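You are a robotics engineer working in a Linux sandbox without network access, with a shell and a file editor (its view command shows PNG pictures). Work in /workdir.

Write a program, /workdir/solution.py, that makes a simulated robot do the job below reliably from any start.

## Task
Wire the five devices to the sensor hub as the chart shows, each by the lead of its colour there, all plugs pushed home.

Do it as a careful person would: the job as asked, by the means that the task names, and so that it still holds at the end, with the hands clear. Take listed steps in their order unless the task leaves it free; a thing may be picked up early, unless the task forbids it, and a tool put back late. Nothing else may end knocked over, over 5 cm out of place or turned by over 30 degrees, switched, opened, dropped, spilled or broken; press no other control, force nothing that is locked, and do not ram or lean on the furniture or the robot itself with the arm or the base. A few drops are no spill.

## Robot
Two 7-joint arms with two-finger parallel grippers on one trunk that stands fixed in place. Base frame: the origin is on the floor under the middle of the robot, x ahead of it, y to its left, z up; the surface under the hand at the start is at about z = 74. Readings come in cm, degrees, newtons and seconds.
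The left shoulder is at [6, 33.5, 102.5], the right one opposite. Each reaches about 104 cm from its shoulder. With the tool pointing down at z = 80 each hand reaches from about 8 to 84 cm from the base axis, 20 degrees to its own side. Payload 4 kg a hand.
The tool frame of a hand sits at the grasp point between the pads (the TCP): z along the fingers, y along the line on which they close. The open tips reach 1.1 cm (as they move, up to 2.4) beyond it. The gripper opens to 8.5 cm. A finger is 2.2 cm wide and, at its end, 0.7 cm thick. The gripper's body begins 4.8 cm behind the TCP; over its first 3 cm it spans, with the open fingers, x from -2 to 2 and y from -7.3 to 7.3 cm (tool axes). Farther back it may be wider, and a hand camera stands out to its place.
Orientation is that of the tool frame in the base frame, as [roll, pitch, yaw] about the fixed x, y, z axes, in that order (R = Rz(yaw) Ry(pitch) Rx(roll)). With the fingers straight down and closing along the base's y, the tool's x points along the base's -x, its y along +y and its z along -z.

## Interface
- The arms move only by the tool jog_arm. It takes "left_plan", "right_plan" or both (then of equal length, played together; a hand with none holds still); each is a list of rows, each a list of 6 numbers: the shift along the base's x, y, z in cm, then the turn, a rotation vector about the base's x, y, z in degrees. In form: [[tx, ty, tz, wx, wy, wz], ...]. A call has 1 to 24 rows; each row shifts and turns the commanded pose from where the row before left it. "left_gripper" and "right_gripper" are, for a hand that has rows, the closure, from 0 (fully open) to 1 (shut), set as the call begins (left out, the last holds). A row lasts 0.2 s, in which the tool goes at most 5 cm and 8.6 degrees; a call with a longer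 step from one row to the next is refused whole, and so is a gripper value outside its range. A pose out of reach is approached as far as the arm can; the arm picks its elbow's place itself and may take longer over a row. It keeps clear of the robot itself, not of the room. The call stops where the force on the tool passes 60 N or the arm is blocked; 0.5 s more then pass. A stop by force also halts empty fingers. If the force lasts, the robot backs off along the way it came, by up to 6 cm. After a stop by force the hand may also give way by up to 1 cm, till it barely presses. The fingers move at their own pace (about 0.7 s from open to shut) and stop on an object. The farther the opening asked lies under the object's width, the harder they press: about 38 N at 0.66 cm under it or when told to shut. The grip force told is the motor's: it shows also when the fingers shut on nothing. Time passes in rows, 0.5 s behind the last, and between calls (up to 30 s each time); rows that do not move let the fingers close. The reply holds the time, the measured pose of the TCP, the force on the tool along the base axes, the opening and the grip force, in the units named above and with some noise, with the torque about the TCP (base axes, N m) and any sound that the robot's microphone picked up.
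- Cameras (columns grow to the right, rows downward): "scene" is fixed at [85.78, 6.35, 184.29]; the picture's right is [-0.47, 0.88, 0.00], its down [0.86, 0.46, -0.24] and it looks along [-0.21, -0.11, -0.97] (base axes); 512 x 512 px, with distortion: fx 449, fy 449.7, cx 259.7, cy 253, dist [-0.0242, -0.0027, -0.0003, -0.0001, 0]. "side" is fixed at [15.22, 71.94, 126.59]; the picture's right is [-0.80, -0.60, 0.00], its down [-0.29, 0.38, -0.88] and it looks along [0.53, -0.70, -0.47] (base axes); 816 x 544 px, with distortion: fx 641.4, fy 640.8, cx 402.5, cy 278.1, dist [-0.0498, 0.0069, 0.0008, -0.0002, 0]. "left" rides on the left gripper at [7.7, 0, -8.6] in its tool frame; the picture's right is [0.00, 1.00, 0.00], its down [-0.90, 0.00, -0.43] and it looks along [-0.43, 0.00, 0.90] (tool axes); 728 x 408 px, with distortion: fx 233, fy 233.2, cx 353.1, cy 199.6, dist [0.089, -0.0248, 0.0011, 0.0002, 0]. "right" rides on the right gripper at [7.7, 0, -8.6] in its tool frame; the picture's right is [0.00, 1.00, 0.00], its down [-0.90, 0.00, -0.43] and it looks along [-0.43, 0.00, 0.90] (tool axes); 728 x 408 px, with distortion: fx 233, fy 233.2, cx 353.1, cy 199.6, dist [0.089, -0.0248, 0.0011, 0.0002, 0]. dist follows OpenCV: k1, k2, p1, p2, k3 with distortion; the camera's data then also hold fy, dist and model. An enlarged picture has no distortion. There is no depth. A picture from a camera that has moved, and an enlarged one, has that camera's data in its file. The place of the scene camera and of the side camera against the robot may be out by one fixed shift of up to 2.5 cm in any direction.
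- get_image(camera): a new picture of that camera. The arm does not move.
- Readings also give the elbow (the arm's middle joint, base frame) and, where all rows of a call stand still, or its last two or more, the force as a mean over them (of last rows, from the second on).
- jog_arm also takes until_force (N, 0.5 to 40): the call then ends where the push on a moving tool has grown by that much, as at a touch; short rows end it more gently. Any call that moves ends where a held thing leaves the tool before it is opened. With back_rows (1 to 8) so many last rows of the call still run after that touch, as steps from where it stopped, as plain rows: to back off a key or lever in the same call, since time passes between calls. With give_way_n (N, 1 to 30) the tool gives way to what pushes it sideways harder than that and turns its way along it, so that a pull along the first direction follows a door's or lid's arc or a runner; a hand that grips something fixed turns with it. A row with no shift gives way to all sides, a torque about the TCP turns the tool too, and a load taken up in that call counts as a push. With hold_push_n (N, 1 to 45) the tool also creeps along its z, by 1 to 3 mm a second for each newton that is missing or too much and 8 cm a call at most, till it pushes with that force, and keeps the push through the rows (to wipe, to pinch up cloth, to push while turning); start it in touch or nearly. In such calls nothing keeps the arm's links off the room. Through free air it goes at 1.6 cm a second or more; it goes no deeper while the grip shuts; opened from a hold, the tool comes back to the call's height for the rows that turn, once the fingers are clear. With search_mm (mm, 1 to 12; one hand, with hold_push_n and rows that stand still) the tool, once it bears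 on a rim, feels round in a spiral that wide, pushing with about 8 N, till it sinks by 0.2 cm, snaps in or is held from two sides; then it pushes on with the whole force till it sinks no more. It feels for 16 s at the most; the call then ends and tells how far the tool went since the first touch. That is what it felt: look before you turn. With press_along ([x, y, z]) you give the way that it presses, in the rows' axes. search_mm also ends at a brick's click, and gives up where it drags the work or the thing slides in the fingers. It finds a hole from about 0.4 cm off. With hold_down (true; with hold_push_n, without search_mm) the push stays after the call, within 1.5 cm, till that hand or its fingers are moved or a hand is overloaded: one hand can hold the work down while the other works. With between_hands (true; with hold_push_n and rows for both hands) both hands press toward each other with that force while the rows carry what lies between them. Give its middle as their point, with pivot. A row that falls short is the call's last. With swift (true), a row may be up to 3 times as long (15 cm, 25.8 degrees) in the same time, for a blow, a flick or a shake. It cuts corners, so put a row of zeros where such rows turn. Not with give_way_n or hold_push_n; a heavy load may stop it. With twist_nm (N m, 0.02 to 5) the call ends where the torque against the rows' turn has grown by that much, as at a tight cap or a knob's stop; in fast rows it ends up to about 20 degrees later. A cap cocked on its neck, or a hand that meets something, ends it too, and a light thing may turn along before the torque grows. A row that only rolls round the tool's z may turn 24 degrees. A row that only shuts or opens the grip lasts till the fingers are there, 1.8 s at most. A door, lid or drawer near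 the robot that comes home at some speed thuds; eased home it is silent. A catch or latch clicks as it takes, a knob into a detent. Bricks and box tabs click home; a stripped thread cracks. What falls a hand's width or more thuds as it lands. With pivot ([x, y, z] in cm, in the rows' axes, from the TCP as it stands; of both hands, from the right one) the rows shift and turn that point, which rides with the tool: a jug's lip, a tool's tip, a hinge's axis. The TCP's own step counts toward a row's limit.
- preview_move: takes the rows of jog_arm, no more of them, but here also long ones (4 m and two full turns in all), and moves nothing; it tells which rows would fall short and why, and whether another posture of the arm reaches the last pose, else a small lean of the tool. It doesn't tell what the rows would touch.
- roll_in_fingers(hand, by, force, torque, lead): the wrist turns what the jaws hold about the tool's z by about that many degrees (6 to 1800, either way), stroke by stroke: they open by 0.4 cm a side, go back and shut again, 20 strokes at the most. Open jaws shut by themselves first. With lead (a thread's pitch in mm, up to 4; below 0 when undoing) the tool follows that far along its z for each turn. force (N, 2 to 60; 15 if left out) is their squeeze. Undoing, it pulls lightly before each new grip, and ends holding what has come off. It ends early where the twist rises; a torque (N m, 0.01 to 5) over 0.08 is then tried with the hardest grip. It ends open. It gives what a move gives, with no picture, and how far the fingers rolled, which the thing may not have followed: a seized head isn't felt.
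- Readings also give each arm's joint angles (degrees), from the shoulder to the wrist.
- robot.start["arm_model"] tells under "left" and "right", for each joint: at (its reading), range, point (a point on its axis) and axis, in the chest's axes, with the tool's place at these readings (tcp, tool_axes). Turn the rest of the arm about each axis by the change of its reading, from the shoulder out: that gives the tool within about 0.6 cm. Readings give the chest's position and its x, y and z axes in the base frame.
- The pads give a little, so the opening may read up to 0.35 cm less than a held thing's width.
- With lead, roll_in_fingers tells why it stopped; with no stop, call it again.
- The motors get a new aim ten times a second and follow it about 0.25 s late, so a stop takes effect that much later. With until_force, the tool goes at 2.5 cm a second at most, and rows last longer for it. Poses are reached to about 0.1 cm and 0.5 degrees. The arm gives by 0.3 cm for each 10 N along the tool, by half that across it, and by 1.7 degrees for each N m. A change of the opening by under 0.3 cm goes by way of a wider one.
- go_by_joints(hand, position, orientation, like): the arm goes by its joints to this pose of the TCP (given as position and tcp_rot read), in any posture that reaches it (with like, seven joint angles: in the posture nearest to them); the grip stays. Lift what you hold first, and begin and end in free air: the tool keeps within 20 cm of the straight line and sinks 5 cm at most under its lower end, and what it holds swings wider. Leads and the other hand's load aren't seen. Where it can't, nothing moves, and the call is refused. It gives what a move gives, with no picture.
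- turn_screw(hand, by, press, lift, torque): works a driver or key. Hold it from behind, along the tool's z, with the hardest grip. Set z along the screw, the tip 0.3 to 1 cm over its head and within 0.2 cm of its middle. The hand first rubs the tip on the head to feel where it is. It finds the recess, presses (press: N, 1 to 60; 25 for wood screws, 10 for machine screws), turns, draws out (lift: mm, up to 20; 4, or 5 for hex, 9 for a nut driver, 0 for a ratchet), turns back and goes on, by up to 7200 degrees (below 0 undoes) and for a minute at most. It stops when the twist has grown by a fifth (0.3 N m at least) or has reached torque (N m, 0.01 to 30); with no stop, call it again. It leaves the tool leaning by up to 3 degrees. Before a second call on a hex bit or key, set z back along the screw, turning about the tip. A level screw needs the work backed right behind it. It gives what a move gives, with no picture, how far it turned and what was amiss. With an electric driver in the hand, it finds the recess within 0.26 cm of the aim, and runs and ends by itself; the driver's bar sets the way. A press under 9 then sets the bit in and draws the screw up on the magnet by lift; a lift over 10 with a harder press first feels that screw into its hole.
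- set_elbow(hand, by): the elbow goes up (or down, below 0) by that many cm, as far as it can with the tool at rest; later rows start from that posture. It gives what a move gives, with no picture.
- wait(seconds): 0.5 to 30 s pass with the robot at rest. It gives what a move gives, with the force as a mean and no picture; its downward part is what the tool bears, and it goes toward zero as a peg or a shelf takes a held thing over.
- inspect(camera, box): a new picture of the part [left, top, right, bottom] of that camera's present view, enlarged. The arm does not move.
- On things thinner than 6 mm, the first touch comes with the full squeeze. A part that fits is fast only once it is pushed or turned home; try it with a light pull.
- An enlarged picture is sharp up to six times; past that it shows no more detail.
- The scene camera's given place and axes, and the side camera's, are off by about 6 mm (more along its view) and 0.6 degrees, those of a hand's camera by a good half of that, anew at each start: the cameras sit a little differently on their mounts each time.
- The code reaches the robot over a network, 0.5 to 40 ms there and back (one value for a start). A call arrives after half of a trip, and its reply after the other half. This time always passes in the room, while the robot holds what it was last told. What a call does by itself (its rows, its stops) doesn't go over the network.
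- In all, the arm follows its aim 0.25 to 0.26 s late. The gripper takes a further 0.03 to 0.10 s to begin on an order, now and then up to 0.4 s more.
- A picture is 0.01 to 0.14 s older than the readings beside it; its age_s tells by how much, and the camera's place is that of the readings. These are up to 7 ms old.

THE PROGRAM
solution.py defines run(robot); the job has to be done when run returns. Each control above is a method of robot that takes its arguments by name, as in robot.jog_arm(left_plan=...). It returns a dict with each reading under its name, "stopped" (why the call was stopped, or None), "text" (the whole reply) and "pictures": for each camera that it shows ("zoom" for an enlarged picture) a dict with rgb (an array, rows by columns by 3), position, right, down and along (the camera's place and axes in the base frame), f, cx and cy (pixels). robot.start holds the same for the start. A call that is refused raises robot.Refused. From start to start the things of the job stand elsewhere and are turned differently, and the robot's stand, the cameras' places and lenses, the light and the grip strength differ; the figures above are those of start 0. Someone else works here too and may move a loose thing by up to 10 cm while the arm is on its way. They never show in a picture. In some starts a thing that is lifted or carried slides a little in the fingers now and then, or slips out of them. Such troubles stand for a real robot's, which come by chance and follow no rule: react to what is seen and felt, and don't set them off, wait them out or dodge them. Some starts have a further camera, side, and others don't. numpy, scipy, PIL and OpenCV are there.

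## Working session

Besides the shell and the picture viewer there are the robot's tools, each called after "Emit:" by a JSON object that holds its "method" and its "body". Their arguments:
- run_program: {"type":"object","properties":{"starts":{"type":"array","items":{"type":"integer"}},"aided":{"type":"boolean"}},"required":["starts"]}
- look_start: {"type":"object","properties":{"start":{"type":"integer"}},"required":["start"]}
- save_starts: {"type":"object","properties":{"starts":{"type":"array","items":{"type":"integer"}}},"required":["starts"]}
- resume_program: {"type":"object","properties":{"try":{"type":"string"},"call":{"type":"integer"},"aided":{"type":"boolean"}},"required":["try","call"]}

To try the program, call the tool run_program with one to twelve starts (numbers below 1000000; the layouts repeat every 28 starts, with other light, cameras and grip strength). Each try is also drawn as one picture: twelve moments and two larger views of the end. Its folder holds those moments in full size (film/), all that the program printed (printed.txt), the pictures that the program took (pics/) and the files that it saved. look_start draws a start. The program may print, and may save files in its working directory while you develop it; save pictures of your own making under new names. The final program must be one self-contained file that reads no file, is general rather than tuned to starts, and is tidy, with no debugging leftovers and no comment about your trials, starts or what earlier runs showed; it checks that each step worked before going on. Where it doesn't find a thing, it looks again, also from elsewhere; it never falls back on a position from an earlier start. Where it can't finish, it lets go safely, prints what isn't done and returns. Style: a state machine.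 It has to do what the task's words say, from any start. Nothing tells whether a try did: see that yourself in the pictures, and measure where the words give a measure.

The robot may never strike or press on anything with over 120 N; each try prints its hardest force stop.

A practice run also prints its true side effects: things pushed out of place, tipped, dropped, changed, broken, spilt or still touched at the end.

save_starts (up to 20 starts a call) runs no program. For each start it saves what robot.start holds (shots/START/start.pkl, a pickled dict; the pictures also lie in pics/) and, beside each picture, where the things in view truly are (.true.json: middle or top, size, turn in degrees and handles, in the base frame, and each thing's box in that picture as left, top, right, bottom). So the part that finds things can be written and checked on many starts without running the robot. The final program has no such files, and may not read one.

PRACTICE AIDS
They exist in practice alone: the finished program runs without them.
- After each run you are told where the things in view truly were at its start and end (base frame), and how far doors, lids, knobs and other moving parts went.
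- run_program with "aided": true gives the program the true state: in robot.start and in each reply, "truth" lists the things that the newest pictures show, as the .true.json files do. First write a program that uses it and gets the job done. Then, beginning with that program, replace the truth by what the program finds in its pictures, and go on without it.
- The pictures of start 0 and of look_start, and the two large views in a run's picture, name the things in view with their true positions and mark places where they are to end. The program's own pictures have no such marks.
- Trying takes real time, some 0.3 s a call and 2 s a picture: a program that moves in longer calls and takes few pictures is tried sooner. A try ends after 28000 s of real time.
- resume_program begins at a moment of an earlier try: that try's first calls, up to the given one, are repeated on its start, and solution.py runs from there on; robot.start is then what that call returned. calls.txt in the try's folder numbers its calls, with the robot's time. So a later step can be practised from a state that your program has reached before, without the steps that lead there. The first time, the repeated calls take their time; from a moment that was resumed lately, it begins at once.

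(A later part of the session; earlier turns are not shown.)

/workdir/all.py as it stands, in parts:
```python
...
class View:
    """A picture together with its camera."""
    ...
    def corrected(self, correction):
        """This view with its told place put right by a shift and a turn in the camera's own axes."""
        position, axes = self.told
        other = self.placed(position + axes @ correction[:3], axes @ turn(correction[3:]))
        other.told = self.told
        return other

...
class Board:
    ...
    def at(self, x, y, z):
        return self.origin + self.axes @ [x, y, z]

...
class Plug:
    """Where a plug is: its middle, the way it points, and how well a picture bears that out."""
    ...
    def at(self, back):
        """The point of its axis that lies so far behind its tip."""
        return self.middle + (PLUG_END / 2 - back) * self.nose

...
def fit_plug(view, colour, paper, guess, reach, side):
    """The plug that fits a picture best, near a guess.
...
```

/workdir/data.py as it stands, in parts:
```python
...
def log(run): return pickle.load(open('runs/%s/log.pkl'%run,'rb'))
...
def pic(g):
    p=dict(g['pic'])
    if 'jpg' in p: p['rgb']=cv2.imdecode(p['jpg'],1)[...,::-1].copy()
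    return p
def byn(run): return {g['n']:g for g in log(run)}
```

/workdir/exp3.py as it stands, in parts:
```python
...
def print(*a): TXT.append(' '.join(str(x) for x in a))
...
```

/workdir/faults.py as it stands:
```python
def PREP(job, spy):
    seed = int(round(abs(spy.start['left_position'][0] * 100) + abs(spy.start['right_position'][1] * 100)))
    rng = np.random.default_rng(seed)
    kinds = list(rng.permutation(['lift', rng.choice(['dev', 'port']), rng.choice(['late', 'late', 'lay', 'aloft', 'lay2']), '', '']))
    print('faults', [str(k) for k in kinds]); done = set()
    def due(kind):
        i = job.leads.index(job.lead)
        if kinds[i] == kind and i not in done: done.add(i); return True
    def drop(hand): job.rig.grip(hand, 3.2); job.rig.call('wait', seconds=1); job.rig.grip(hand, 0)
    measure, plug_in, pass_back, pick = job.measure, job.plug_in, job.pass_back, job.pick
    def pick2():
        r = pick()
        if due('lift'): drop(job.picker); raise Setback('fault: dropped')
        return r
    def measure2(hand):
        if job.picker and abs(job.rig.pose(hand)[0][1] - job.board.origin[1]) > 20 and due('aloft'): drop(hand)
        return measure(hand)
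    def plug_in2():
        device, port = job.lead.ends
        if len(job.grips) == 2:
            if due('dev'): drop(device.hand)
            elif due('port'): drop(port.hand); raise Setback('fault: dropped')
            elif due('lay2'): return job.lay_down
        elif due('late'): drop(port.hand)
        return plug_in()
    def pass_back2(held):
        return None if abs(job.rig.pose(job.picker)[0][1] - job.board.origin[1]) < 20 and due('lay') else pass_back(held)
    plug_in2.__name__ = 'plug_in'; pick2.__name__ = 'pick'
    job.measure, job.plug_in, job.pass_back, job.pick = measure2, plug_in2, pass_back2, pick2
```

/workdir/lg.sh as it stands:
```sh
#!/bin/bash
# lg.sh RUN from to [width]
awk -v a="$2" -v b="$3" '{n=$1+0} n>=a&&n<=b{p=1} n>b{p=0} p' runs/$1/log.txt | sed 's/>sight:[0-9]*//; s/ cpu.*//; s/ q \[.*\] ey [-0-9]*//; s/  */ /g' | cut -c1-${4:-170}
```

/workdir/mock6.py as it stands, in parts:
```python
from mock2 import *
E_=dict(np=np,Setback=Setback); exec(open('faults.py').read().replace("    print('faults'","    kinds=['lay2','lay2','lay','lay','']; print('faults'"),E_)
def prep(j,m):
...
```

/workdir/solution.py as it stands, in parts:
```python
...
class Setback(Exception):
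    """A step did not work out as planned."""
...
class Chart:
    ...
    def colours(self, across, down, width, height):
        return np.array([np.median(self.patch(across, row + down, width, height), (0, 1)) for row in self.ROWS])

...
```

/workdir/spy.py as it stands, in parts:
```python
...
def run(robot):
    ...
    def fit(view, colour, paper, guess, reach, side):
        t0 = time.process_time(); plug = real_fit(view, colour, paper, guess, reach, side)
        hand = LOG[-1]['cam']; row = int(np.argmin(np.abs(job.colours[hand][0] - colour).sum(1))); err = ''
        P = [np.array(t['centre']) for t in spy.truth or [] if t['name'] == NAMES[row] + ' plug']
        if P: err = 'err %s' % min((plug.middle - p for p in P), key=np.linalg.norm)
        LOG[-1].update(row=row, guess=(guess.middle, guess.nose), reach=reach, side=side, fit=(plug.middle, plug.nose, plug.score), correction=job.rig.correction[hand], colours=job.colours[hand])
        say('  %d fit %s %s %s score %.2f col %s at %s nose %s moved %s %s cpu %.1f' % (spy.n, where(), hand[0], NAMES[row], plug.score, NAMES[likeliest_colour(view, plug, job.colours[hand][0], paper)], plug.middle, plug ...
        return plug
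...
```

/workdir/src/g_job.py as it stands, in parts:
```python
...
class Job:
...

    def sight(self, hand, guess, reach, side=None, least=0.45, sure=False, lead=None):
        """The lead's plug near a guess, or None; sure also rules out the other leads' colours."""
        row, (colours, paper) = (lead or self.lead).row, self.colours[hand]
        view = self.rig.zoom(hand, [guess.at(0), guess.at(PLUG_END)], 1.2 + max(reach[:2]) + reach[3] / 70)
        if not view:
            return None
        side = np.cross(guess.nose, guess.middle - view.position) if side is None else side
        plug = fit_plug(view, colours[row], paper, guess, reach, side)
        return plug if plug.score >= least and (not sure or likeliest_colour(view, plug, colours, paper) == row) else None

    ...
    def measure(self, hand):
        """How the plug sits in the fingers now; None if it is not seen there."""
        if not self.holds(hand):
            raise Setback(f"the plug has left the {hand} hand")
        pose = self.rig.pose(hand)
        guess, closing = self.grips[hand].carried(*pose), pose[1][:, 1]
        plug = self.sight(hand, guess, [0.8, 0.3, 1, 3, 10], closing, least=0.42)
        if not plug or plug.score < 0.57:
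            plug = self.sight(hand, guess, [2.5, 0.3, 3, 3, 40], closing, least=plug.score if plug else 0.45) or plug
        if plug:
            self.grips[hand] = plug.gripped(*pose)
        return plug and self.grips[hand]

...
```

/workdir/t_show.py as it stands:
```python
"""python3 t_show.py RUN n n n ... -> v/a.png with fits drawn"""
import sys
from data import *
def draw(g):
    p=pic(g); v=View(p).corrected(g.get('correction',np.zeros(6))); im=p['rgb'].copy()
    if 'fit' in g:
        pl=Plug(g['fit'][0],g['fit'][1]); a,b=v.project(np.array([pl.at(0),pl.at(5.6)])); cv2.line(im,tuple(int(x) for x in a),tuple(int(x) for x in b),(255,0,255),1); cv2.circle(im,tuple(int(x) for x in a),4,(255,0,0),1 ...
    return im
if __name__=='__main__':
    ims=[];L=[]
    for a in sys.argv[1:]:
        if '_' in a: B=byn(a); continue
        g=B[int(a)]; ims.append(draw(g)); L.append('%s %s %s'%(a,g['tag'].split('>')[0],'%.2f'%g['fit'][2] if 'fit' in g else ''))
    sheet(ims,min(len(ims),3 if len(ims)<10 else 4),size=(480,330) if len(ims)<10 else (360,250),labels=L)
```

```bash
cd /workdir; cat > t_inh2.py <<'E'
from data import *
import sys
rows=pickle.load(open('inh.pkl','rb')); rng=np.random.default_rng(0)
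sel=[x for x in rows if x[0][:3] in('027','028') and (x[4]<0.585 or rng.random()<0.06)]
print(len(sel)); out=[]; cache={}
for x in sel:
    if x[0] not in cache: cache={x[0]:byn(x[0])}
    g=cache[x[0]][x[1]]; v=View(pic(g)).corrected(g['correction']); C,P=g['colours']; guess=Plug(*g['guess']); r=[]
    for s in (1,0.7,0.5):
        p=fit_plug(v,C[g['row']]*s,P,guess,g['reach'],g['side']); r+=[p.score,np.linalg.norm(p.at(0)-guess.at(0))]
    out.append([x[2],*r])
    if x[4]<0.545: print(x[:4],np.round(r,2))
out=np.array(out)
for r in range(5): o=out[out[:,0]==r]; print(r,len(o),o[:,1:].mean(0),o[:,1::2].min(0))
E
time python3 t_inh2.py
```

```text
104
('027_start112', 289, 0, 'plug_in') [0.54 0.12 0.59 0.11 0.62 0.12]
('027_start115', 267, 0, 'catch') [0.52 1.47 0.51 1.47 0.45 1.47]
('027_start121', 242, 0, 'hand_over') [0.52 0.78 0.53 0.78 0.47 0.78]
('028_start129', 216, 1, 'plug_in') [0.54 0.14 0.57 0.14 0.59 0.15]
('028_start130', 240, 1, 'plug_in') [0.53 0.11 0.55 0.1  0.57 0.1 ]
('028_start130', 244, 1, 'plug_in') [0.52 0.11 0.54 0.11 0.56 0.1 ]
('028_start130', 291, 0, 'catch') [0.53 0.15 0.58 0.15 0.62 0.15]
('028_start130', 311, 0, 'plug_in') [0.54 0.11 0.57 0.11 0.61 0.11]
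('028_start131', 288, 0, 'plug_in') [0.53 0.11 0.58 0.11 0.62 0.11]
('028_start134', 208, 1, 'plug_in') [0.53 0.11 0.55 0.11 0.57 0.11]
('028_start134', 212, 1, 'plug_in') [0.52 0.09 0.54 0.1  0.56 0.09]
('028_start134', 267, 0, 'catch') [0.58 0.11 0.62 0.1  0.65 0.1 ]
0 47 [0.57 0.16 0.6  0.17 0.61 0.16] [0.52 0.45 0.45]
1 28 [0.57 0.14 0.59 0.12 0.6  0.12] [0.51 0.54 0.56]
2 10 [0.69 0.14 0.7  0.14 0.68 0.15] [0.63 0.67 0.63]
3 10 [0.65 0.15 0.67 0.15 0.67 0.15] [0.57 0.59 0.62]
4 9 [0.68 0.22 0.67 0.22 0.64 0.21] [0.58 0.53 0.46]
real	5m58.790s
user	5m28.860s
sys	0m26.239s
```

```bash
cd /workdir; python3 - <<'E'
s=open('src/g_job.py').read()
s=s.replace('''    def sight(self, hand, guess, reach, side=None, least=0.45, sure=False, lead=None):''','''    def sight(self, hand, guess, reach, side=None, least=0.45, sure=False, lead=None):''')
s=s.replace('''        plug = fit_plug(view, colours[row], paper, guess, reach, side)
''','''        shade = 0.7 if hand in self.grips else 1
        plug = fit_plug(view, shade * colours[row], paper, guess, reach, side)
''')
s=s.replace('''least=plug.score if plug else 0.45) or plug''','''least=plug.score + 0.05 if plug else 0.45) or plug''')
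open('src/g_job.py','w').write(s)
s=open('spy.py').read()
s=s.replace("row = int(np.argmin(np.abs(job.colours[hand][0] - colour).sum(1)))","row = int(np.argmin(np.minimum(np.abs(job.colours[hand][0] - colour).sum(1), np.abs(0.7 * job.colours[hand][0] - colour).sum(1))))")
open('spy.py','w').write(s)
s=open('faults.py').read()
s=s.replace("['lift', rng.choice(['dev', 'port']), rng.choice(['late', 'late', 'lay', 'aloft', 'lay2']), '', '']","['lift', 'dev', 'port', rng.choice(['late', '']), '']")
s=s.replace("if due('dev'): drop(device.hand)","if due('dev'): drop(device.hand); raise Setback('fault: dropped')")
open('faults.py','w').write(s)
E
cat src/*.py spy.py faults.py > solution.py; python3 -c "import solution"; grep -n "0.05 if plug" src/g_job.py
```

```text
377:            plug = self.sight(hand, guess, [2.5, 0.3, 3, 3, 40], closing, least=plug.score + 0.05 if plug else 0.45) or plug
```

Emit:
{"method": "run_program", "body": {"starts": [52,53,54,55,56,57,58,59,60,61], "aided": true}}

```text
start 52: the program ran to its end; ended at 817 s after 511 calls; force stops 0; side effects: none; picture: runs/029_start52/film.png
truly, at the start (base frame, cm): grey lead middle [69.5, -26.2, 74.3]; grey plug middle [52.3, -28.8, 74.7], turned -159.0 degrees; grey plug middle [86.7, -23.6, 74.7], turned -156.0 degrees; black lead middle [82.5, -38.2, 74.3]; black plug middle [65.3, -41.1, 74.7], turned -114.0 degrees; black plug middle [99.6, -35.3, 74.7], turned -126.0 degrees; yellow lead middle [75.8, 35.0, 74.3]; yellow plug middle [58.4, 35.5, 74.7], turned -171.0 degrees; yellow plug middle [93.1, 33.3, 74.7], turned -179.0 degrees; green lead middle [71.4, -37.5, 74.4]; green plug middle [54.1, -36.4, 74.7], turned -123.0 degrees; green plug middle [88.8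, -38.5, 74.8], turned -2.0 degrees; orange lead middle [76.6, 36.2, 74.7]; orange plug middle [60.2, 30.4, 74.7], turned 112.0 degrees; orange plug middle [93.7, 39.6, 74.7], turned -80.0 degrees
truly, at the end (base frame, cm): grey lead middle [64.6, 12.7, 85.3]; grey plug middle [67.9, 22.5, 82.0], turned 70.0 degrees; grey plug middle [57.9, 2.5, 79.8], turned -6.0 degrees; black lead middle [65.8, 11.0, 83.6]; black plug middle [67.9, 12.5, 82.0], turned 55.0 degrees; black plug middle [57.9, 10.9, 79.8], turned -5.0 degrees; yellow lead middle [64.8, -4.9, 86.4]; yellow plug middle [57.9, -5.9, 79.8], turned -80.0 degrees; yellow plug middle [67.8, 2.5, 80.6], turned -34.0 degrees; green lead middle [60.8, -36.8, 74.9]; green plug middle [65.6, -29.1, 74.7], turned -128.0 degrees; green plug middle [53.2, -31.8, 74.7], turned -16.0 degrees; orange lead middle [57.6, 38.1, 76.1]; orange plug middle [64.5, 33.2, 74.8], turned -154.0 degrees; orange plug middle [57.3, 44.2, 74.8], turned -113.0 degrees; wiring chart middle [91.9, 3.6, 87.3], turned -72.0 degrees
0 0 faults ['lift', 'port', '', '', 'dev']
37 52 pick: fault: dropped
148 236 plug_in: fault: dropped
162 263 catch: the left hand fell short of its goal
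172 281 catch: the left hand fell short of its goal
182 294 catch: the left hand fell short of its goal
192 312 catch: the left hand fell short of its goal
202 330 catch: the left hand fell short of its goal
212 343 catch: the left hand fell short of its goal
215 345 catch: go_by_joints was refused: it found no way there; nothing moved
223 359 lay_down: the lead was put down
410 662 plug_in: fault: dropped
424 684 catch: the right hand fell short of its goal
427 686 catch: go_by_joints was refused: it found no way there; nothing moved
437 699 catch: the right hand fell short of its goal
447 713 catch: the right hand fell short of its goal
461 734 catch: the right hand fell short of its goal
471 747 catch: the right hand fell short of its goal
492 788 catch: the hanging plug did not come to rest
499 801 lay_down: the lead was put down
511 811 Not done: the lead of the chart's row 4, to port 2, is not home.
511 811 Not done: the lead of the chart's row 5, to port 4, is not home.
511 811 end: filled 6 setbacks 19

start 53: the program ran to its end; ended at 817 s after 517 calls; force stops 0; side effects: none; picture: runs/029_start53/film.png
truly, at the start (base frame, cm): grey lead middle [65.0, -31.8, 74.5]; grey plug middle [47.7, -30.4, 74.7], turned 128.0 degrees; grey plug middle [82.3, -33.4, 74.7], turned -68.0 degrees; black lead middle [74.8, -45.0, 74.3]; black plug middle [57.5, -46.4, 74.7], turned -162.0 degrees; black plug middle [92.2, -43.7, 74.7], turned -162.0 degrees; yellow lead middle [65.6, 24.2, 74.3]; yellow plug middle [48.2, 24.9, 74.7], turned -170.0 degrees; yellow plug middle [83.0, 23.5, 74.7], turned -161.0 degrees; green lead middle [67.3, -32.4, 74.5]; green plug middle [50.3, -35.7, 74.7], turned -84.0 degrees; green plug middle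 [83.7, -26.7, 74.7], turned 107.0 degrees; orange lead middle [75.7, 34.9, 74.3]; orange plug middle [58.4, 33.8, 74.7], turned -164.0 degrees; orange plug middle [93.1, 36.1, 74.7], turned -154.0 degrees; wiring chart middle [82.4, -2.2, 87.3], turned -101.0 degrees
truly, at the end (base frame, cm): grey lead middle [59.8, 7.6, 85.3]; grey plug middle [62.9, 17.5, 82.0], turned 70.0 degrees; grey plug middle [52.9, -2.5, 79.8], turned -20.0 degrees; black lead middle [53.1, -39.6, 77.2]; black plug middle [65.2, -35.3, 74.9], turned 137.0 degrees; black plug middle [49.4, -41.0, 74.7], turned -4.0 degrees; yellow lead middle [59.8, -10.1, 84.9]; yellow plug middle [52.9, -10.9, 79.8], turned -80.0 degrees; yellow plug middle [62.8, -2.5, 80.6], turned -39.0 degrees; green lead middle [60.4, -35.5, 74.7]; green plug middle [72.8, -34.0, 74.9], turned 177.0 degrees; green plug middle [48.8, -36.4, 74.9], turned -5.0 degrees; orange lead middle [60.6, -15.1, 84.4]; orange plug middle [62.9, -22.5, 81.0], turned -70.0 degrees; orange plug middle [52.9, -6.7, 79.8], turned -11.0 degrees; wiring chart middle [82.4, -2.2, 87.3], turned -101.0 degrees
0 0 faults ['lift', 'port', 'dev', 'late', '']
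38 68 pick: fault: dropped
148 250 plug_in: fault: dropped
162 273 catch: the left hand fell short of its goal
172 286 catch: the left hand fell short of its goal
175 288 catch: go_by_joints was refused: it found no way there; nothing moved
185 301 catch: the left hand fell short of its goal
195 314 catch: the left hand fell short of its goal
205 328 catch: the left hand fell short of its goal
215 341 catch: the left hand fell short of its goal
223 356 lay_down: the lead was put down
269 434 plug_in: fault: dropped
283 457 catch: the left hand fell short of its goal
298 479 catch: go_by_joints was refused: it found no way there; nothing moved
300 481 plug_in: go_by_joints was refused: it found no way there; nothing moved
302 482 plug_in: go_by_joints was refused: it found no way there; nothing moved
304 484 plug_in: go_by_joints was refused: it found no way there; nothing moved
306 485 plug_in: go_by_joints was refused: it found no way there; nothing moved
308 486 plug_in: go_by_joints was refused: it found no way there; nothing moved
317 502 lay_down: the lead was put down
381 608 plug_in: the plug has left the right hand
517 811 Not done: the lead of the chart's row 4, to port 2, is not home.
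517 811 Not done: the lead of the chart's row 2, to port 1, is not home.
517 811 end: filled 6 setbacks 20

start 54: the program ran to its end; ended at 795 s after 500 calls; force stops 0; side effects: none; picture: runs/029_start54/film.png
truly, at the start (base frame, cm): grey lead middle [61.6, -24.2, 74.3]; grey plug middle [44.3, -25.4, 74.7], turned -164.0 degrees; grey plug middle [79.0, -23.0, 74.7], turned -161.0 degrees; black lead middle [55.4, -38.7, 74.3]; black plug middle [38.7, -33.7, 74.7], turned 177.0 degrees; black plug middle [72.0, -43.7, 74.7], turned 177.0 degrees; yellow lead middle [57.3, 37.6, 74.3]; yellow plug middle [39.9, 37.6, 74.7], turned -168.0 degrees; yellow plug middle [74.7, 37.7, 74.7], turned -158.0 degrees; green lead middle [68.4, -29.8, 74.3]; green plug middle [51.0, -30.0, 74.7], turned -166.0 degrees; green plug middle [85.8, -29.5, 74.7], turned -166.0 degrees; orange lead middle [69.5, 40.8, 74.3]; orange plug middle [52.3, 43.6, 74.7], turned -177.0 degrees; orange plug middle [86.7, 38.1, 74.7], turned -167.0 degrees; wiring chart middle [76.9, 2.6, 87.3], turned -97.0 degrees
truly, at the end (base frame, cm): grey lead middle [54.8, 17.6, 85.2]; grey plug middle [57.9, 27.4, 82.0], turned 69.0 degrees; grey plug middle [47.9, 7.5, 79.8], turned -12.0 degrees; black lead middle [55.8, 16.0, 83.7]; black plug middle [57.9, 17.5, 82.0], turned 55.0 degrees; black plug middle [47.8, 15.9, 79.8], turned -6.0 degrees; yellow lead middle [54.6, 0.1, 85.4]; yellow plug middle [47.9, -0.9, 79.8], turned -80.0 degrees; yellow plug middle [57.9, 7.5, 80.6], turned -41.0 degrees; green lead middle [55.2, 7.5, 84.8]; green plug middle [47.9, 11.7, 79.8], turned 90.0 degrees; green plug middle [57.9, -2.5, 81.2], turned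 6.0 degrees; orange lead middle [55.8, -4.9, 84.5]; orange plug middle [57.9, -12.5, 81.0], turned -70.0 degrees; orange plug middle [47.9, 3.3, 79.8], turned -9.0 degrees; wiring chart middle [76.9, 2.6, 87.3], turned -97.0 degrees
0 0 faults ['lift', 'dev', '', 'port', 'late']
40 56 pick: fault: dropped
153 242 plug_in: fault: dropped
319 512 plug_in: fault: dropped
434 696 plug_in: the plug has left the left hand
500 782 end: filled 10 setbacks 4

start 55: the program ran to its end; ended at 1136 s after 646 calls; force stops 0; side effects: none; picture: runs/029_start55/film.png
truly, at the start (base frame, cm): grey lead middle [53.6, -16.9, 74.4]; grey plug middle [36.3, -16.0, 74.7], turned -108.0 degrees; grey plug middle [70.6, -19.2, 74.8], turned -14.0 degrees; black lead middle [55.2, -30.4, 74.3]; black plug middle [37.8, -31.3, 74.7], turned -164.0 degrees; black plug middle [72.6, -29.6, 74.7], turned -164.0 degrees; yellow lead middle [54.3, 44.9, 74.3]; yellow plug middle [36.9, 45.1, 74.7], turned -169.0 degrees; yellow plug middle [71.7, 44.6, 74.7], turned -159.0 degrees; green lead middle [64.2, -16.8, 74.4]; green plug middle [46.9, -14.7, 74.8], turned -4.0 degrees; green plug middle [81.4, -19.3, 74.7], turned -118.0 degrees; orange lead middle [64.0, 49.4, 74.3]; orange plug middle [46.7, 47.3, 74.7], turned -161.0 degrees; orange plug middle [81.3, 51.5, 74.7], turned -151.0 degrees; wiring chart middle [75.6, 9.3, 87.3], turned -82.0 degrees
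truly, at the end (base frame, cm): grey lead middle [49.5, 22.8, 85.2]; grey plug middle [42.9, 12.5, 79.8], turned 176.0 degrees; grey plug middle [52.9, 32.5, 82.0], turned -112.0 degrees; black lead middle [51.2, 20.8, 83.7]; black plug middle [52.9, 22.5, 82.0], turned 55.0 degrees; black plug middle [42.9, 20.9, 79.8], turned -19.0 degrees; yellow lead middle [41.2, 18.0, 81.3]; yellow plug middle [47.9, 12.5, 76.2], turned -91.0 degrees; yellow plug middle [36.1, 18.6, 74.9], turned -45.0 degrees; green lead middle [50.4, -26.2, 74.8]; green plug middle [57.0, -16.0, 74.8], turned -134.0 degrees; green plug middle [40.4, -27.6, 74.8], turned 2.0 degrees; orange lead middle [48.9, 48.6, 76.2]; orange plug middle [60.8, 42.6, 74.7], turned -168.0 degrees; orange plug middle [41.4, 49.1, 74.9], turned 5.0 degrees; wiring chart middle [75.6, 9.3, 87.3], turned -82.0 degrees
0 0 faults ['late', 'port', '', 'lift', 'dev']
79 116 plug_in: the plug has left the right hand
107 165 catch: the plug was caught askew
122 195 catch: the plug was caught askew
137 225 catch: the plug was caught askew
154 260 catch: the plug was caught askew
169 290 catch: the plug was caught askew
179 309 catch: the right hand fell short of its goal
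194 334 catch: the plug was caught askew
201 348 lay_down: the lead was put down
224 390 pick: a move was stopped: stopped in row 8 (right hand): the held thing left the tool; the commanded pose is now the measured one
281 491 plug_in: fault: dropped
295 518 catch: the left hand fell short of its goal
305 538 catch: the left hand fell short of its goal
315 560 catch: the left hand fell short of its goal
325 581 catch: the left hand fell short of its goal
338 606 catch: the left hand missed the plug
342 609 catch: go_by_joints was refused: it found no way there; nothing moved
351 626 lay_down: the lead was put down
447 787 pick: fault: dropped
576 995 plug_in: fault: dropped
590 1023 catch: the right hand fell short of its goal
600 1044 catch: the right hand fell short of its goal
610 1065 catch: the right hand fell short of its goal
620 1086 catch: the right hand fell short of its goal
630 1107 catch: the right hand fell short of its goal
637 1122 lay_down: the lead was put down
646 1132 Not done: the lead of the chart's row 3, to port 5, is not home.
646 1132 Not done: the lead of the chart's row 4, to port 2, is not home.
646 1132 Not done: the lead of the chart's row 5, to port 4, is not home.
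646 1132 end: filled 4 setbacks 26

start 56: the program ran to its end; ended at 938 s after 615 calls; force stops 0; side effects: none; picture: runs/029_start56/film.png
truly, at the start (base frame, cm): grey lead middle [69.1, -31.7, 74.3]; grey plug middle [51.9, -34.2, 74.7], turned -159.0 degrees; grey plug middle [86.3, -29.2, 74.7], turned -156.0 degrees; black lead middle [76.6, -35.8, 74.3]; black plug middle [59.3, -37.5, 74.7], turned -161.0 degrees; black plug middle [93.9, -34.2, 74.7], turned -161.0 degrees; yellow lead middle [60.4, 30.2, 74.3]; yellow plug middle [43.1, 29.3, 74.7], turned -165.0 degrees; yellow plug middle [77.8, 31.1, 74.7], turned -155.0 degrees; green lead middle [64.9, -41.9, 74.3]; green plug middle [47.8, -45.4, 74.7], turned -155.0 degrees; green plug middle [81.9, -38.4, 74.7], turned -155.0 degrees; orange lead middle [71.2, 35.8, 74.3]; orange plug middle [53.9, 33.4, 74.7], turned -160.0 degrees; orange plug middle [88.4, 38.2, 74.7], turned -150.0 degrees; wiring chart middle [77.6, 4.8, 87.3], turned -90.0 degrees
truly, at the end (base frame, cm): grey lead middle [68.9, -31.5, 74.3]; grey plug middle [51.6, -33.2, 74.7], turned -154.0 degrees; grey plug middle [86.2, -29.2, 74.7], turned -160.0 degrees; black lead middle [63.7, -36.8, 75.0]; black plug middle [75.6, -38.5, 74.8], turned 165.0 degrees; black plug middle [54.3, -34.6, 75.3], turned -46.0 degrees; yellow lead middle [58.7, -9.4, 85.6]; yellow plug middle [52.8, -10.9, 79.8], turned -79.0 degrees; yellow plug middle [62.9, -2.5, 80.6], turned -40.0 degrees; green lead middle [60.1, -2.8, 86.5]; green plug middle [52.9, 1.7, 79.8], turned 79.0 degrees; green plug middle [62.9, -12.5, 81.2], turned 4.0 degrees; orange lead middle [60.7, -15.1, 84.6]; orange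 plug middle [62.9, -22.5, 81.0], turned -70.0 degrees; orange plug middle [52.9, -6.7, 79.8], turned -10.0 degrees; wiring chart middle [77.6, 4.8, 87.3], turned -90.0 degrees
0 0 faults ['', '', 'dev', 'port', 'lift']
194 308 plug_in: fault: dropped
210 335 catch: the left hand fell short of its goal
220 352 catch: the left hand fell short of its goal
234 378 catch: the left hand fell short of its goal
244 395 catch: the left hand fell short of its goal
254 416 catch: the left hand fell short of its goal
275 461 catch: the hanging plug did not come to rest
285 473 catch: the left hand fell short of its goal
293 488 lay_down: the lead was put down
307 512 pick: the plug is not where it was seen
325 544 pick: the plug is not where it was seen
360 582 seek: no plug of the lead was found within reach
382 620 pick: the plug is not where it was seen
417 658 seek: no plug of the lead was found within reach
452 699 seek: no plug of the lead was found within reach
487 740 seek: no plug of the lead was found within reach
520 780 seek: no plug of the lead was found within reach
539 818 pick: fault: dropped
615 932 Not done: the lead of the chart's row 2, to port 1, is not home.
615 932 Not done: the lead of the chart's row 1, to port 3, is not home.
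615 932 end: filled 6 setbacks 18

start 57: the program ran to its end; ended at 1043 s after 641 calls; force stops 0; side effects: none; picture: runs/029_start57/film.png
truly, at the start (base frame, cm): grey lead middle [57.5, -36.5, 74.3]; grey plug middle [40.1, -36.3, 74.7], turned -169.0 degrees; grey plug middle [74.9, -36.8, 74.7], turned -166.0 degrees; black lead middle [55.6, -56.5, 74.3]; black plug middle [38.5, -60.1, 74.7], turned -155.0 degrees; black plug middle [72.6, -52.9, 74.7], turned -154.0 degrees; yellow lead middle [66.7, 23.7, 74.3]; yellow plug middle [49.4, 23.0, 74.7], turned -134.0 degrees; yellow plug middle [84.1, 24.5, 74.7], turned -125.0 degrees; green lead middle [71.4, -41.2, 74.3]; green plug middle [54.1, -42.9, 74.7], turned -161.0 degrees; green plug middle [88.8, -39.5, 74.7], turned -161.0 degrees; orange lead middle [70.4, 20.4, 74.5]; orange plug middle [56.3, 29.9, 74.8], turned -72.0 degrees; orange plug middle [86.9, 16.8, 74.7], turned -170.0 degrees; wiring chart middle [80.2, -11.1, 87.3], turned -86.0 degrees
truly, at the end (base frame, cm): grey lead middle [55.1, 2.6, 85.1]; grey plug middle [57.9, 12.4, 82.0], turned 68.0 degrees; grey plug middle [47.9, -7.4, 79.8], turned 6.0 degrees; black lead middle [56.7, -0.4, 85.2]; black plug middle [47.9, 0.9, 79.8], turned -126.0 degrees; black plug middle [57.9, 2.5, 82.0], turned 55.0 degrees; yellow lead middle [54.8, -15.1, 85.5]; yellow plug middle [47.9, -15.9, 79.8], turned -100.0 degrees; yellow plug middle [57.9, -7.5, 80.6], turned -37.0 degrees; green lead middle [51.1, -42.8, 75.1]; green plug middle [64.1, -38.4, 74.8], turned 157.0 degrees; green plug middle [41.4, -44.3, 74.9], turned 31.0 degrees; orange lead middle [61.2, 21.3, 74.4]; orange plug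 middle [76.0, 13.7, 75.0], turned 177.0 degrees; orange plug middle [49.0, 27.0, 74.7], turned -102.0 degrees; wiring chart middle [80.2, -11.1, 87.3], turned -86.0 degrees
0 0 faults ['', 'port', 'lift', 'late', 'dev']
129 211 plug_in: fault: dropped
143 238 catch: the left hand fell short of its goal
153 260 catch: the left hand fell short of its goal
163 282 catch: the left hand fell short of its goal
173 300 catch: the left hand fell short of its goal
195 339 catch: the hanging plug did not come to rest
208 360 catch: the left hand missed the plug
219 379 catch: the left hand fell short of its goal
227 395 lay_down: the lead was put down
248 426 pick: fault: dropped
377 642 plug_in: the plug has left the right hand
472 780 check: a plug of row 2 has come out
472 780 check: a plug of row 2 has come out
582 956 plug_in: fault: dropped
609 1000 catch: go_by_joints was refused: it found no way there; nothing moved
611 1003 plug_in: go_by_joints was refused: it found no way there; nothing moved
613 1004 plug_in: go_by_joints was refused: it found no way there; nothing moved
615 1005 plug_in: go_by_joints was refused: it found no way there; nothing moved
617 1007 plug_in: go_by_joints was refused: it found no way there; nothing moved
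619 1008 plug_in: go_by_joints was refused: it found no way there; nothing moved
621 1009 plug_in: go_by_joints was refused: it found no way there; nothing moved
629 1025 lay_down: the lead was put down
641 1038 Not done: the lead of the chart's row 4, to port 2, is not home.
641 1038 Not done: the lead of the chart's row 5, to port 4, is not home.
641 1038 end: filled 6 setbacks 20

start 58: the program ran to its end; ended at 913 s after 556 calls; force stops 0; side effects: none; picture: runs/029_start58/film.png
truly, at the start (base frame, cm): grey lead middle [70.6, -22.8, 74.3]; grey plug middle [53.2, -22.2, 74.7], turned -170.0 degrees; grey plug middle [88.0, -23.4, 74.7], turned -167.0 degrees; black lead middle [75.2, -36.3, 74.3]; black plug middle [58.0, -38.8, 74.7], turned -158.0 degrees; black plug middle [92.4, -33.7, 74.7], turned -158.0 degrees; yellow lead middle [72.1, 34.8, 74.3]; yellow plug middle [54.7, 35.6, 74.7], turned -170.0 degrees; yellow plug middle [89.5, 34.0, 74.7], turned -161.0 degrees; green lead middle [71.7, -30.8, 74.3]; green plug middle [54.3, -31.6, 74.7], turned -164.0 degrees; green plug middle [89.1, -29.9, 74.7], turned -164.0 degrees; orange lead middle [66.9, 48.1, 74.3]; orange plug middle [49.5, 48.7, 74.7], turned -169.0 degrees; orange plug middle [84.3, 47.6, 74.7], turned -160.0 degrees; wiring chart middle [80.3, 8.5, 87.3], turned -97.0 degrees
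truly, at the end (base frame, cm): grey lead middle [59.6, 17.7, 85.6]; grey plug middle [62.9, 27.4, 82.0], turned 69.0 degrees; grey plug middle [52.9, 7.5, 79.8], turned -3.0 degrees; black lead middle [60.9, 15.7, 83.3]; black plug middle [62.9, 17.5, 82.0], turned 55.0 degrees; black plug middle [52.9, 15.9, 79.8], turned -22.0 degrees; yellow lead middle [58.8, 0.6, 85.9]; yellow plug middle [52.9, -0.9, 79.8], turned -81.0 degrees; yellow plug middle [62.9, 7.5, 80.6], turned -40.0 degrees; green lead middle [60.2, 7.4, 84.9]; green plug middle [52.9, 11.7, 79.8], turned 80.0 degrees; green plug middle [62.9, -2.5, 81.2], turned 16.0 degrees; orange lead middle [55.7, 47.0, 76.1]; orange plug middle [66.2, 39.3, 74.8], turned 176.0 degrees; orange plug middle [49.2, 48.2, 74.8], turned -3.0 degrees; wiring chart middle [80.3, 8.5, 87.3], turned -97.0 degrees
0 0 faults ['', '', 'port', 'lift', 'dev']
208 323 plug_in: fault: dropped
274 427 pick: fault: dropped
392 626 plug_in: fault: dropped
409 656 catch: the right hand missed the plug
431 702 catch: the hanging plug did not come to rest
454 744 catch: the hanging plug did not come to rest
477 785 catch: the hanging plug did not come to rest
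500 827 catch: the hanging plug did not come to rest
523 867 catch: the hanging plug did not come to rest
535 881 catch: the right hand fell short of its goal
542 895 lay_down: the lead was put down
556 905 Not done: the lead of the chart's row 5, to port 4, is not home.
556 905 end: filled 8 setbacks 11

start 59: the program ran to its end; ended at 1072 s after 653 calls; force stops 0; side effects: none; picture: runs/029_start59/film.png
truly, at the start (base frame, cm): grey lead middle [64.6, -34.2, 74.5]; grey plug middle [47.5, -31.3, 74.8], turned -23.0 degrees; grey plug middle [81.8, -33.5, 74.7], turned 163.0 degrees; black lead middle [64.5, -44.2, 74.3]; black plug middle [47.1, -45.8, 74.7], turned -161.0 degrees; black plug middle [81.8, -42.6, 74.7], turned -161.0 degrees; yellow lead middle [57.4, 28.1, 74.3]; yellow plug middle [40.2, 25.9, 74.7], turned -160.0 degrees; yellow plug middle [74.7, 30.4, 74.7], turned -151.0 degrees; green lead middle [57.3, -33.5, 74.3]; green plug middle [40.3, -36.7, 74.7], turned -157.0 degrees; green plug middle [74.1, -29.0, 74.7], turned -158.0 degrees; orange lead middle [74.8, 34.4, 74.3]; orange plug middle [57.8, 38.1, 74.7], turned -180.0 degrees; orange plug middle [91.8, 30.7, 74.7], turned -171.0 degrees; wiring chart middle [79.1, 3.1, 87.3], turned -79.0 degrees
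truly, at the end (base frame, cm): grey lead middle [54.3, 7.5, 86.3]; grey plug middle [57.9, 17.4, 82.0], turned 69.0 degrees; grey plug middle [47.9, -2.5, 79.8], turned -4.0 degrees; black lead middle [55.8, 6.1, 83.7]; black plug middle [57.9, 7.5, 82.0], turned 56.0 degrees; black plug middle [47.8, 5.9, 79.8], turned -8.0 degrees; yellow lead middle [58.3, 34.5, 75.3]; yellow plug middle [63.3, 25.0, 74.9], turned 113.0 degrees; yellow plug middle [48.7, 38.1, 74.8], turned -29.0 degrees; green lead middle [55.1, -3.9, 83.3]; green plug middle [47.8, 1.7, 79.8], turned 164.0 degrees; green plug middle [57.9, -12.5, 81.2], turned 16.0 degrees; orange lead middle [51.2, 32.1, 74.8]; orange plug middle [61.3, 26.8, 74.8], turned 159.0 degrees; orange plug middle [45.9, 34.8, 74.8], turned -66.0 degrees; wiring chart middle [79.1, 3.1, 87.3], turned -79.0 degrees
0 0 faults ['late', 'port', 'lift', '', 'dev']
80 119 plug_in: the plug has left the right hand
104 160 catch: the right hand fell short of its goal
121 192 catch: the right hand missed the plug
137 222 catch: the plug was caught askew
152 252 catch: the plug was caught askew
167 282 catch: the plug was caught askew
182 313 catch: the plug was caught askew
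203 349 catch: the plug was caught askew
210 363 lay_down: the lead was put down
258 440 plug_in: fault: dropped
272 468 catch: the left hand fell short of its goal
335 567 pick: fault: dropped
492 823 pick: a move was stopped: stopped in row 8 (left hand): the held thing left the tool; the commanded pose is now the measured one
537 900 plug_in: fault: dropped
557 932 catch: the plug was caught askew
572 954 catch: the plug was caught askew
588 977 catch: the plug was caught askew
603 997 catch: the plug was caught askew
619 1020 catch: the plug was caught askew
634 1041 catch: the plug was caught askew
641 1056 lay_down: the lead was put down
653 1066 Not done: the lead of the chart's row 3, to port 5, is not home.
653 1066 Not done: the lead of the chart's row 5, to port 4, is not home.
653 1066 end: filled 6 setbacks 21

start 60: the program ran to its end; ended at 786 s after 517 calls; force stops 0; side effects: none; picture: runs/029_start60/film.png
truly, at the start (base frame, cm): grey lead middle [71.4, -18.8, 74.3]; grey plug middle [54.1, -20.4, 74.7], turned -170.0 degrees; grey plug middle [88.7, -16.9, 74.7], turned -153.0 degrees; black lead middle [82.0, -29.8, 74.3]; black plug middle [65.5, -35.5, 74.7], turned -147.0 degrees; black plug middle [98.4, -24.2, 74.7], turned -145.0 degrees; yellow lead middle [77.3, 36.9, 74.3]; yellow plug middle [59.9, 37.0, 74.7], turned -168.0 degrees; yellow plug middle [94.7, 36.7, 74.7], turned -159.0 degrees; green lead middle [67.5, -29.8, 74.3]; green plug middle [50.1, -29.7, 74.7], turned -169.0 degrees; green plug middle [84.9, -30.0, 74.8], turned 1.0 degrees; orange lead middle [75.4, 43.8, 74.3]; orange plug middle [58.0, 44.0, 74.7], turned -169.0 degrees; orange plug middle [92.8, 43.5, 74.7], turned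 -159.0 degrees
truly, at the end (base frame, cm): grey lead middle [65.3, 17.0, 85.5]; grey plug middle [67.9, 27.5, 82.0], turned 69.0 degrees; grey plug middle [57.9, 7.5, 79.8], turned -39.0 degrees; black lead middle [65.0, -31.5, 74.9]; black plug middle [64.6, -23.0, 75.1], turned -97.0 degrees; black plug middle [57.3, -30.5, 74.8], turned -28.0 degrees; yellow lead middle [66.3, 1.7, 82.8]; yellow plug middle [57.9, -0.9, 79.8], turned -81.0 degrees; yellow plug middle [67.8, 7.5, 80.6], turned -41.0 degrees; green lead middle [64.9, 7.7, 85.6]; green plug middle [57.9, 11.7, 79.8], turned 79.0 degrees; green plug middle [67.8, -2.4, 81.2], turned 17.0 degrees; orange lead middle [65.6, -5.0, 84.2]; orange plug middle [67.9, -12.5, 81.0], turned -70.0 degrees; orange plug middle [57.8, 3.3, 79.8], turned -15.0 degrees; wiring chart middle [88.7, 9.0, 87.3], turned -81.0 degrees
0 0 faults ['port', 'lift', 'dev', 'late', '']
17 8 survey: the sockets were not seen well enough
84 111 plug_in: fault: dropped
147 206 pick: fault: dropped
266 401 plug_in: fault: dropped
286 430 catch: go_by_joints was refused: it found no way there; nothing moved
288 434 plug_in: go_by_joints was refused: it found no way there; nothing moved
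290 436 plug_in: go_by_joints was refused: it found no way there; nothing moved
292 437 plug_in: go_by_joints was refused: it found no way there; nothing moved
294 438 plug_in: go_by_joints was refused: it found no way there; nothing moved
296 440 plug_in: go_by_joints was refused: it found no way there; nothing moved
298 441 plug_in: go_by_joints was refused: it found no way there; nothing moved
307 457 lay_down: the lead was put down
375 571 plug_in: the plug has left the right hand
517 775 Not done: the lead of the chart's row 2, to port 1, is not home.
517 775 end: filled 8 setbacks 13

start 61: the program ran to its end; ended at 752 s after 463 calls; force stops 0; side effects: none; picture: runs/029_start61/film.png
truly, at the start (base frame, cm): grey lead middle [73.0, -24.0, 74.3]; grey plug middle [55.8, -25.3, 74.7], turned 171.0 degrees; grey plug middle [90.0, -20.9, 74.7], turned -171.0 degrees; black lead middle [79.1, -35.5, 74.3]; black plug middle [62.0, -38.9, 74.7], turned -173.0 degrees; black plug middle [96.1, -31.8, 74.7], turned -155.0 degrees; yellow lead middle [74.1, 33.4, 74.5]; yellow plug middle [57.1, 34.5, 74.8], turned -24.0 degrees; yellow plug middle [91.3, 35.7, 74.7], turned 145.0 degrees; green lead middle [67.5, -28.9, 74.3]; green plug middle [51.0, -32.0, 74.7], turned 175.0 degrees; green plug middle [81.9, -19.7, 74.8], turned 46.0 degrees; orange lead middle [65.1, 31.6, 74.3]; orange plug middle [48.2, 28.0, 74.7], turned -176.0 degrees; orange plug middle [81.9, 36.1, 74.7], turned -134.0 degrees
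truly, at the end (base frame, cm): grey lead middle [60.2, -28.1, 75.2]; grey plug middle [67.1, -29.9, 74.9], turned 161.0 degrees; grey plug middle [60.6, -35.6, 74.8], turned -71.0 degrees; black lead middle [65.9, 11.1, 83.6]; black plug middle [67.9, 12.5, 82.0], turned 55.0 degrees; black plug middle [57.9, 10.9, 79.8], turned -6.0 degrees; yellow lead middle [57.5, 36.1, 74.4]; yellow plug middle [65.0, 35.6, 74.9], turned -175.0 degrees; yellow plug middle [59.0, 33.7, 74.8], turned -170.0 degrees; green lead middle [65.3, 2.4, 85.7]; green plug middle [57.9, 6.7, 79.8], turned 80.0 degrees; green plug middle [67.9, -7.5, 81.2], turned 15.0 degrees; orange lead middle [65.7, -10.1, 84.2]; orange plug middle [67.9, -17.5, 81.0], turned -70.0 degrees; orange plug middle [57.9, -1.7, 79.8], turned -9.0 degrees; wiring chart middle [96.1, 8.4, 87.3], turned -88.0 degrees
0 0 faults ['port', '', 'lift', 'dev', '']
62 92 plug_in: fault: dropped
79 122 catch: the right hand missed the plug
93 148 catch: the right hand missed the plug
115 188 catch: go_by_joints was refused: it found no way there; nothing moved
117 190 plug_in: go_by_joints was refused: it found no way there; nothing moved
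119 191 plug_in: go_by_joints was refused: it found no way there; nothing moved
121 193 plug_in: go_by_joints was refused: it found no way there; nothing moved
123 194 plug_in: go_by_joints was refused: it found no way there; nothing moved
131 209 lay_down: the lead was put down
223 366 pick: fault: dropped
342 564 plug_in: fault: dropped
361 596 catch: go_by_joints was refused: it found no way there; nothing moved
363 598 plug_in: go_by_joints was refused: it found no way there; nothing moved
365 600 plug_in: go_by_joints was refused: it found no way there; nothing moved
367 601 plug_in: go_by_joints was refused: it found no way there; nothing moved
369 603 plug_in: go_by_joints was refused: it found no way there; nothing moved
371 604 plug_in: go_by_joints was refused: it found no way there; nothing moved
373 606 plug_in: go_by_joints was refused: it found no way there; nothing moved
382 621 lay_down: the lead was put down
463 745 Not done: the lead of the chart's row 3, to port 5, is not home.
463 745 Not done: the lead of the chart's row 1, to port 3, is not home.
463 745 end: filled 6 setbacks 19
```

```bash
cd /workdir; awk '{n=$1+0} n>=148&&n<=176' runs/029_start52/log.txt | sed 's/>sight:[0-9]*//; s/ cpu.*//; s/  */ /g' | cut -c1-190; python3 t_show.py 029_start52 157 159 160 029_start55 89 102 105 029_start58 413 417 421 2>&1 | tail -1
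```

```text
148 jog 236.1 L [52.98, 12.55, 104.94] op 0.03 q [-20, 15, -58, 107, 40, 36, 135] ey 37 F [1, -1, 0] 
149 wai 237.1 recover:1088 
150 jog 238.3 recover:1091>release:1200 L [52.98, 12.55, 104.95] op 2.79 q [-20, 15, -58, 107, 40, 36, 135] ey 37 F [0, 1, 0] 
151 jog 240.5 catch:975>rest:1203 L [59.86, 32.49, 102.31] op 2.79 q [-21, 39, -45, 65, 27, 86, 136] ey 43 F [0, 0, 0] 
152 jog 242.8 catch:976 R [53.07, -7.5, 111.98] op 1.67 q [-19, 42, -101, 93, 73, 81, 112] ey -43 F [-1, 0, -1] 
153 jog 246.0 catch:977 R [47.93, 0.99, 122.65] op 1.55 q [-4, 40, -101, 60, 56, 95, 111] ey -36 F [-1, 0, -1] 
154 jog 247.2 catch:978 L [59.89, 32.47, 102.3] op 6.01 q [-21, 39, -45, 65, 27, 86, 136] ey 43 F [0, 0, -1] 
155 go_ 250.4 catch:979 L [50.96, 12.58, 103.02] op 6.01 q [-28, 41, -95, 107, 70, 68, 110] ey 47 F [1, 0, 0] 
 156 fit catch:980 l green score 0.23 col green at [53.59 0.83 95.1 ] nose [-0.18 0.13 -0.97] moved [ 0.99 3.88 -0.1 ] err [ 2.89 -4.07 -2.7 ]
157 jog 252.5 catch:983 L [50.98, 12.59, 103.01] op 6.01 q [-28, 41, -95, 107, 70, 68, 110] ey 47 F [0, 0, 0] 
 158 fit catch:984 l green score 0.66 col green at [50.84 4.79 97.65] nose [-0.26 0.58 -0.77] moved [-0.16 3.24 1.65] err [ 0.14 -0.11 -0.15]
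159 jog 255.3 catch:989>approach:1284 L [43.61, 3.47, 100.03] op 6.01 q [10, 37, -73, 101, 67, 83, 82] ey 29 F [1, 0, -1] 
 160 fit catch:990>calm:1151 l green score 0.68 col green at [50.78 4.96 97.78] nose [-0.26 0.56 -0.78] moved [-0.06 0.17 0.13] err [ 0.08 0.06 -0.02]
 161 fit catch:990>calm:1151 l green score 0.69 col green at [50.73 4.95 97.81] nose [-0.26 0.56 -0.78] moved [-0.08 0.08 0.09] err [0.03 0.05 0.01]
162 jog 263.2 catch:991>approach:1284 L [47.21, 3.6, 99.71] op 6.01 q [86, 26, 48, 100, 9, 46, 134] ey 15 F [0, 1, -1] 
163 wai 264.2 recover:1088 
164 jog 264.9 catch:978 L [47.19, 3.59, 99.72] op 6.01 q [86, 26, 48, 100, 9, 46, 134] ey 14 F [0, 0, -1] 
165 go_ 272.2 catch:979 L [50.98, 12.57, 102.94] op 6.01 q [-28, 41, -94, 107, 70, 68, 110] ey 47 F [0, 0, 0] 
 166 fit catch:980 l green score 0.31 col green at [54.11 0.07 96.48] nose [ 0.09 0.23 -0.97] moved [1.51 3.12 1.28] err [ 3.51 -4.63 -1.22]
167 jog 274.4 catch:983 L [50.97, 12.57, 103.03] op 6.01 q [-28, 41, -94, 107, 70, 68, 111] ey 47 F [0, 0, 0] 
 168 fit catch:984 l green score 0.68 col green at [50.58 4.72 97.68] nose [-0.25 0.58 -0.78] moved [-0.42 3.17 1.68] err [-0.02 0.02 -0.02]
169 jog 277.3 catch:989>approach:1284 L [43.35, 3.3, 100.09] op 6.01 q [11, 37, -73, 101, 67, 82, 82] ey 29 F [0, 1, 0] 
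 170 fit catch:990>calm:1151 l green score 0.66 col green at [50.65 4.78 97.72] nose [-0.26 0.56 -0.78] moved [0.07 0.06 0.04] err [0.05 0.08 0.02]
 171 fit catch:990>calm:1151 l green score 0.67 col green at [50.61 4.78 97.73] nose [-0.27 0.56 -0.79] moved [-0.01 0.02 0.04] err [0.01 0.08 0.03]
172 jog 280.9 catch:991>approach:1284 L [46.63, 3.47, 99.71] op 6.01 q [9, 39, -72, 98, 69, 82, 86] ey 30 F [0, 0, 0] 
173 wai 282.0 recover:1088 
174 jog 282.7 catch:978 L [46.61, 3.46, 99.72] op 6.01 q [9, 39, -72, 98, 69, 82, 86] ey 30 F [0, -1, 1] 
175 go_ 285.4 catch:979 L [50.97, 12.53, 103.01] op 6.01 q [-28, 41, -95, 107, 70, 68, 111] ey 47 F [0, 1, 0] 
 176 fit catch:980 l green score 0.30 col green at [54.16 -0. 96.39] nose [ 0.08 0.24 -0.97] moved [1.56 3.05 1.19] err [ 3.56 -4.7 -1.31]
KeyError: 157
```

```bash
cd /workdir; python3 - <<'E'
import glob,re,numpy as np
for d in sorted(glob.glob('runs/029*')):
    last=None
    for l in open(d+'/log.txt'):
        m=re.match(r'\s*(\d+) fit catch:98\d\S* (\w) (\w+) score (\S+) .* at \[(.*?)\] nose \[(.*?)\]',l)
        if m and float(m[4])>0.5:
            p=np.array(m[5].split(),float); n=np.array(m[6].split(),float); s=1 if m[2]=='l' else -1
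            if n[2]>-0.985 and (m[3]!=last):
                print(d[-2:],m[1],m[2],m[3],p,'tilt %.0f az %.0f'%(np.degrees(np.arccos(-n[2])),np.degrees(np.arctan2(s*n[1],n[0])))); last=m[3]
E
python3 t_show.py 029_start52 158 160 029_start59 98 133 136 553 2>&1 | tail -1;  ./lg.sh 029_start59 125 137 170
```

```text
52 158 l green [50.84  4.79 97.65] tilt 40 az 114
52 420 r orange [51.05  0.33 97.54] tilt 37 az 99
53 158 l green [51.96  1.03 97.34] tilt 38 az 96
53 279 l black [51.52  1.31 97.45] tilt 42 az 97
53 400 r grey [52.39 -0.39 96.7 ] tilt 28 az -79
55 98 r yellow [49.7   6.56 98.14] tilt 45 az 125
55 291 l green [50.3  12.16 97.66] tilt 39 az 112
55 586 r orange [50.48  6.99 97.94] tilt 40 az 108
56 204 l black [49.58  3.2  97.78] tilt 40 az 129
57 139 l green [50.38 -1.9  97.89] tilt 38 az 117
57 394 r grey [52.66 -1.28 94.74] tilt 11 az -13
57 505 r black [51.09  0.95 97.27] tilt 23 az -30
57 592 r orange [50.58 -5.16 96.25] tilt 23 az 138
58 402 r orange [50.03  3.15 98.17] tilt 41 az 126
59 100 r yellow [50.12 -3.73 98.69] tilt 45 az 122
59 268 l green [50.69  1.62 97.71] tilt 40 az 114
59 547 r orange [48.34 -3.6  97.58] tilt 37 az 146
60 94 r yellow [51.64  6.37 97.27] tilt 40 az 55
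60 276 l black [49.74  8.4  97.81] tilt 33 az 127
60 396 r grey [48.85  6.79 95.08] tilt 18 az -68
61 72 r yellow [49.73 -0.27 97.89] tilt 41 az 124
61 352 l grey [50.51  5.45 97.44] tilt 37 az 126
125 go_ 202.7 catch:979 R [51.01, -11.03, 103.0] op 6.00 F [0, 0, 1] 
 126 fit catch:980 r yellow score 0.42 col yellow at [54.61 2.29 94.86] nose [-0.07 -0.08 -0.99] moved [ 2.01 -2.36 -0.34] err [ 4.31 5.69 -3.64]
127 jog 204.7 catch:983 R [51.0, -11.0, 103.0] op 6.00 F [1, 1, 1] 
 128 fit catch:984 r yellow score 0.73 col yellow at [50.11 -3.41 98.43] nose [-0.38 -0.6 -0.71] moved [-0.89 -3.46 2.43] err [ 0.01 0.19 -0.07]
129 jog 207.7 catch:989>approach:1284 R [43.07, -1.94, 100.72] op 6.00 F [0, 0, 0] 
 130 fit catch:990>calm:1151 r yellow score 0.73 col yellow at [49.01 -3.84 98.58] nose [-0.54 -0.53 -0.65] moved [-1.1 -0.43 0.15] err [ 0.41 0.06 -0.12]
 131 fit catch:990>calm:1151 r yellow score 0.71 col yellow at [49.32 -3.65 98.58] nose [-0.53 -0.52 -0.67] moved [-0.24 -0.03 0.07] err [ 0.42 0.15 -0.12]
132 jog 215.6 catch:991>approach:1284 R [48.95, -2.61, 100.1] op 6.00 F [0, 1, 0] 
 133 fit catch:992 r yellow score 0.69 col yellow at [49.09 -3.55 98.65] nose [-0.53 -0.51 -0.68] moved [-0.08 0.2 0.07] err [-0.11 0.15 0.05]
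134 jog 218.4 catch:993>approach:1284 R [49.43, -2.42, 100.18] op 6.00 F [0, 0, 0] 
135 jog 219.7 catch:994>close:1192 R [49.42, -2.42, 100.2] op 1.54 F [1, 0, 0] 
 136 fit catch:995>well_held:1319 r yellow score 0.66 col yellow at [49.96 -2.58 98.28] nose [-0.6 -0.12 -0.79] moved [ 0.87 0.1 -0.23] err [-0.14 0.12 -0.02]
 held tip [3.04 0. 3.06] nose [0.92 0. 0.4 ]
137 jog 222.1 catch:996>release:1200 R [49.42, -2.42, 100.2] op 6.03 F [0, 0, 0] 
!!! catch: the plug was caught askew
```

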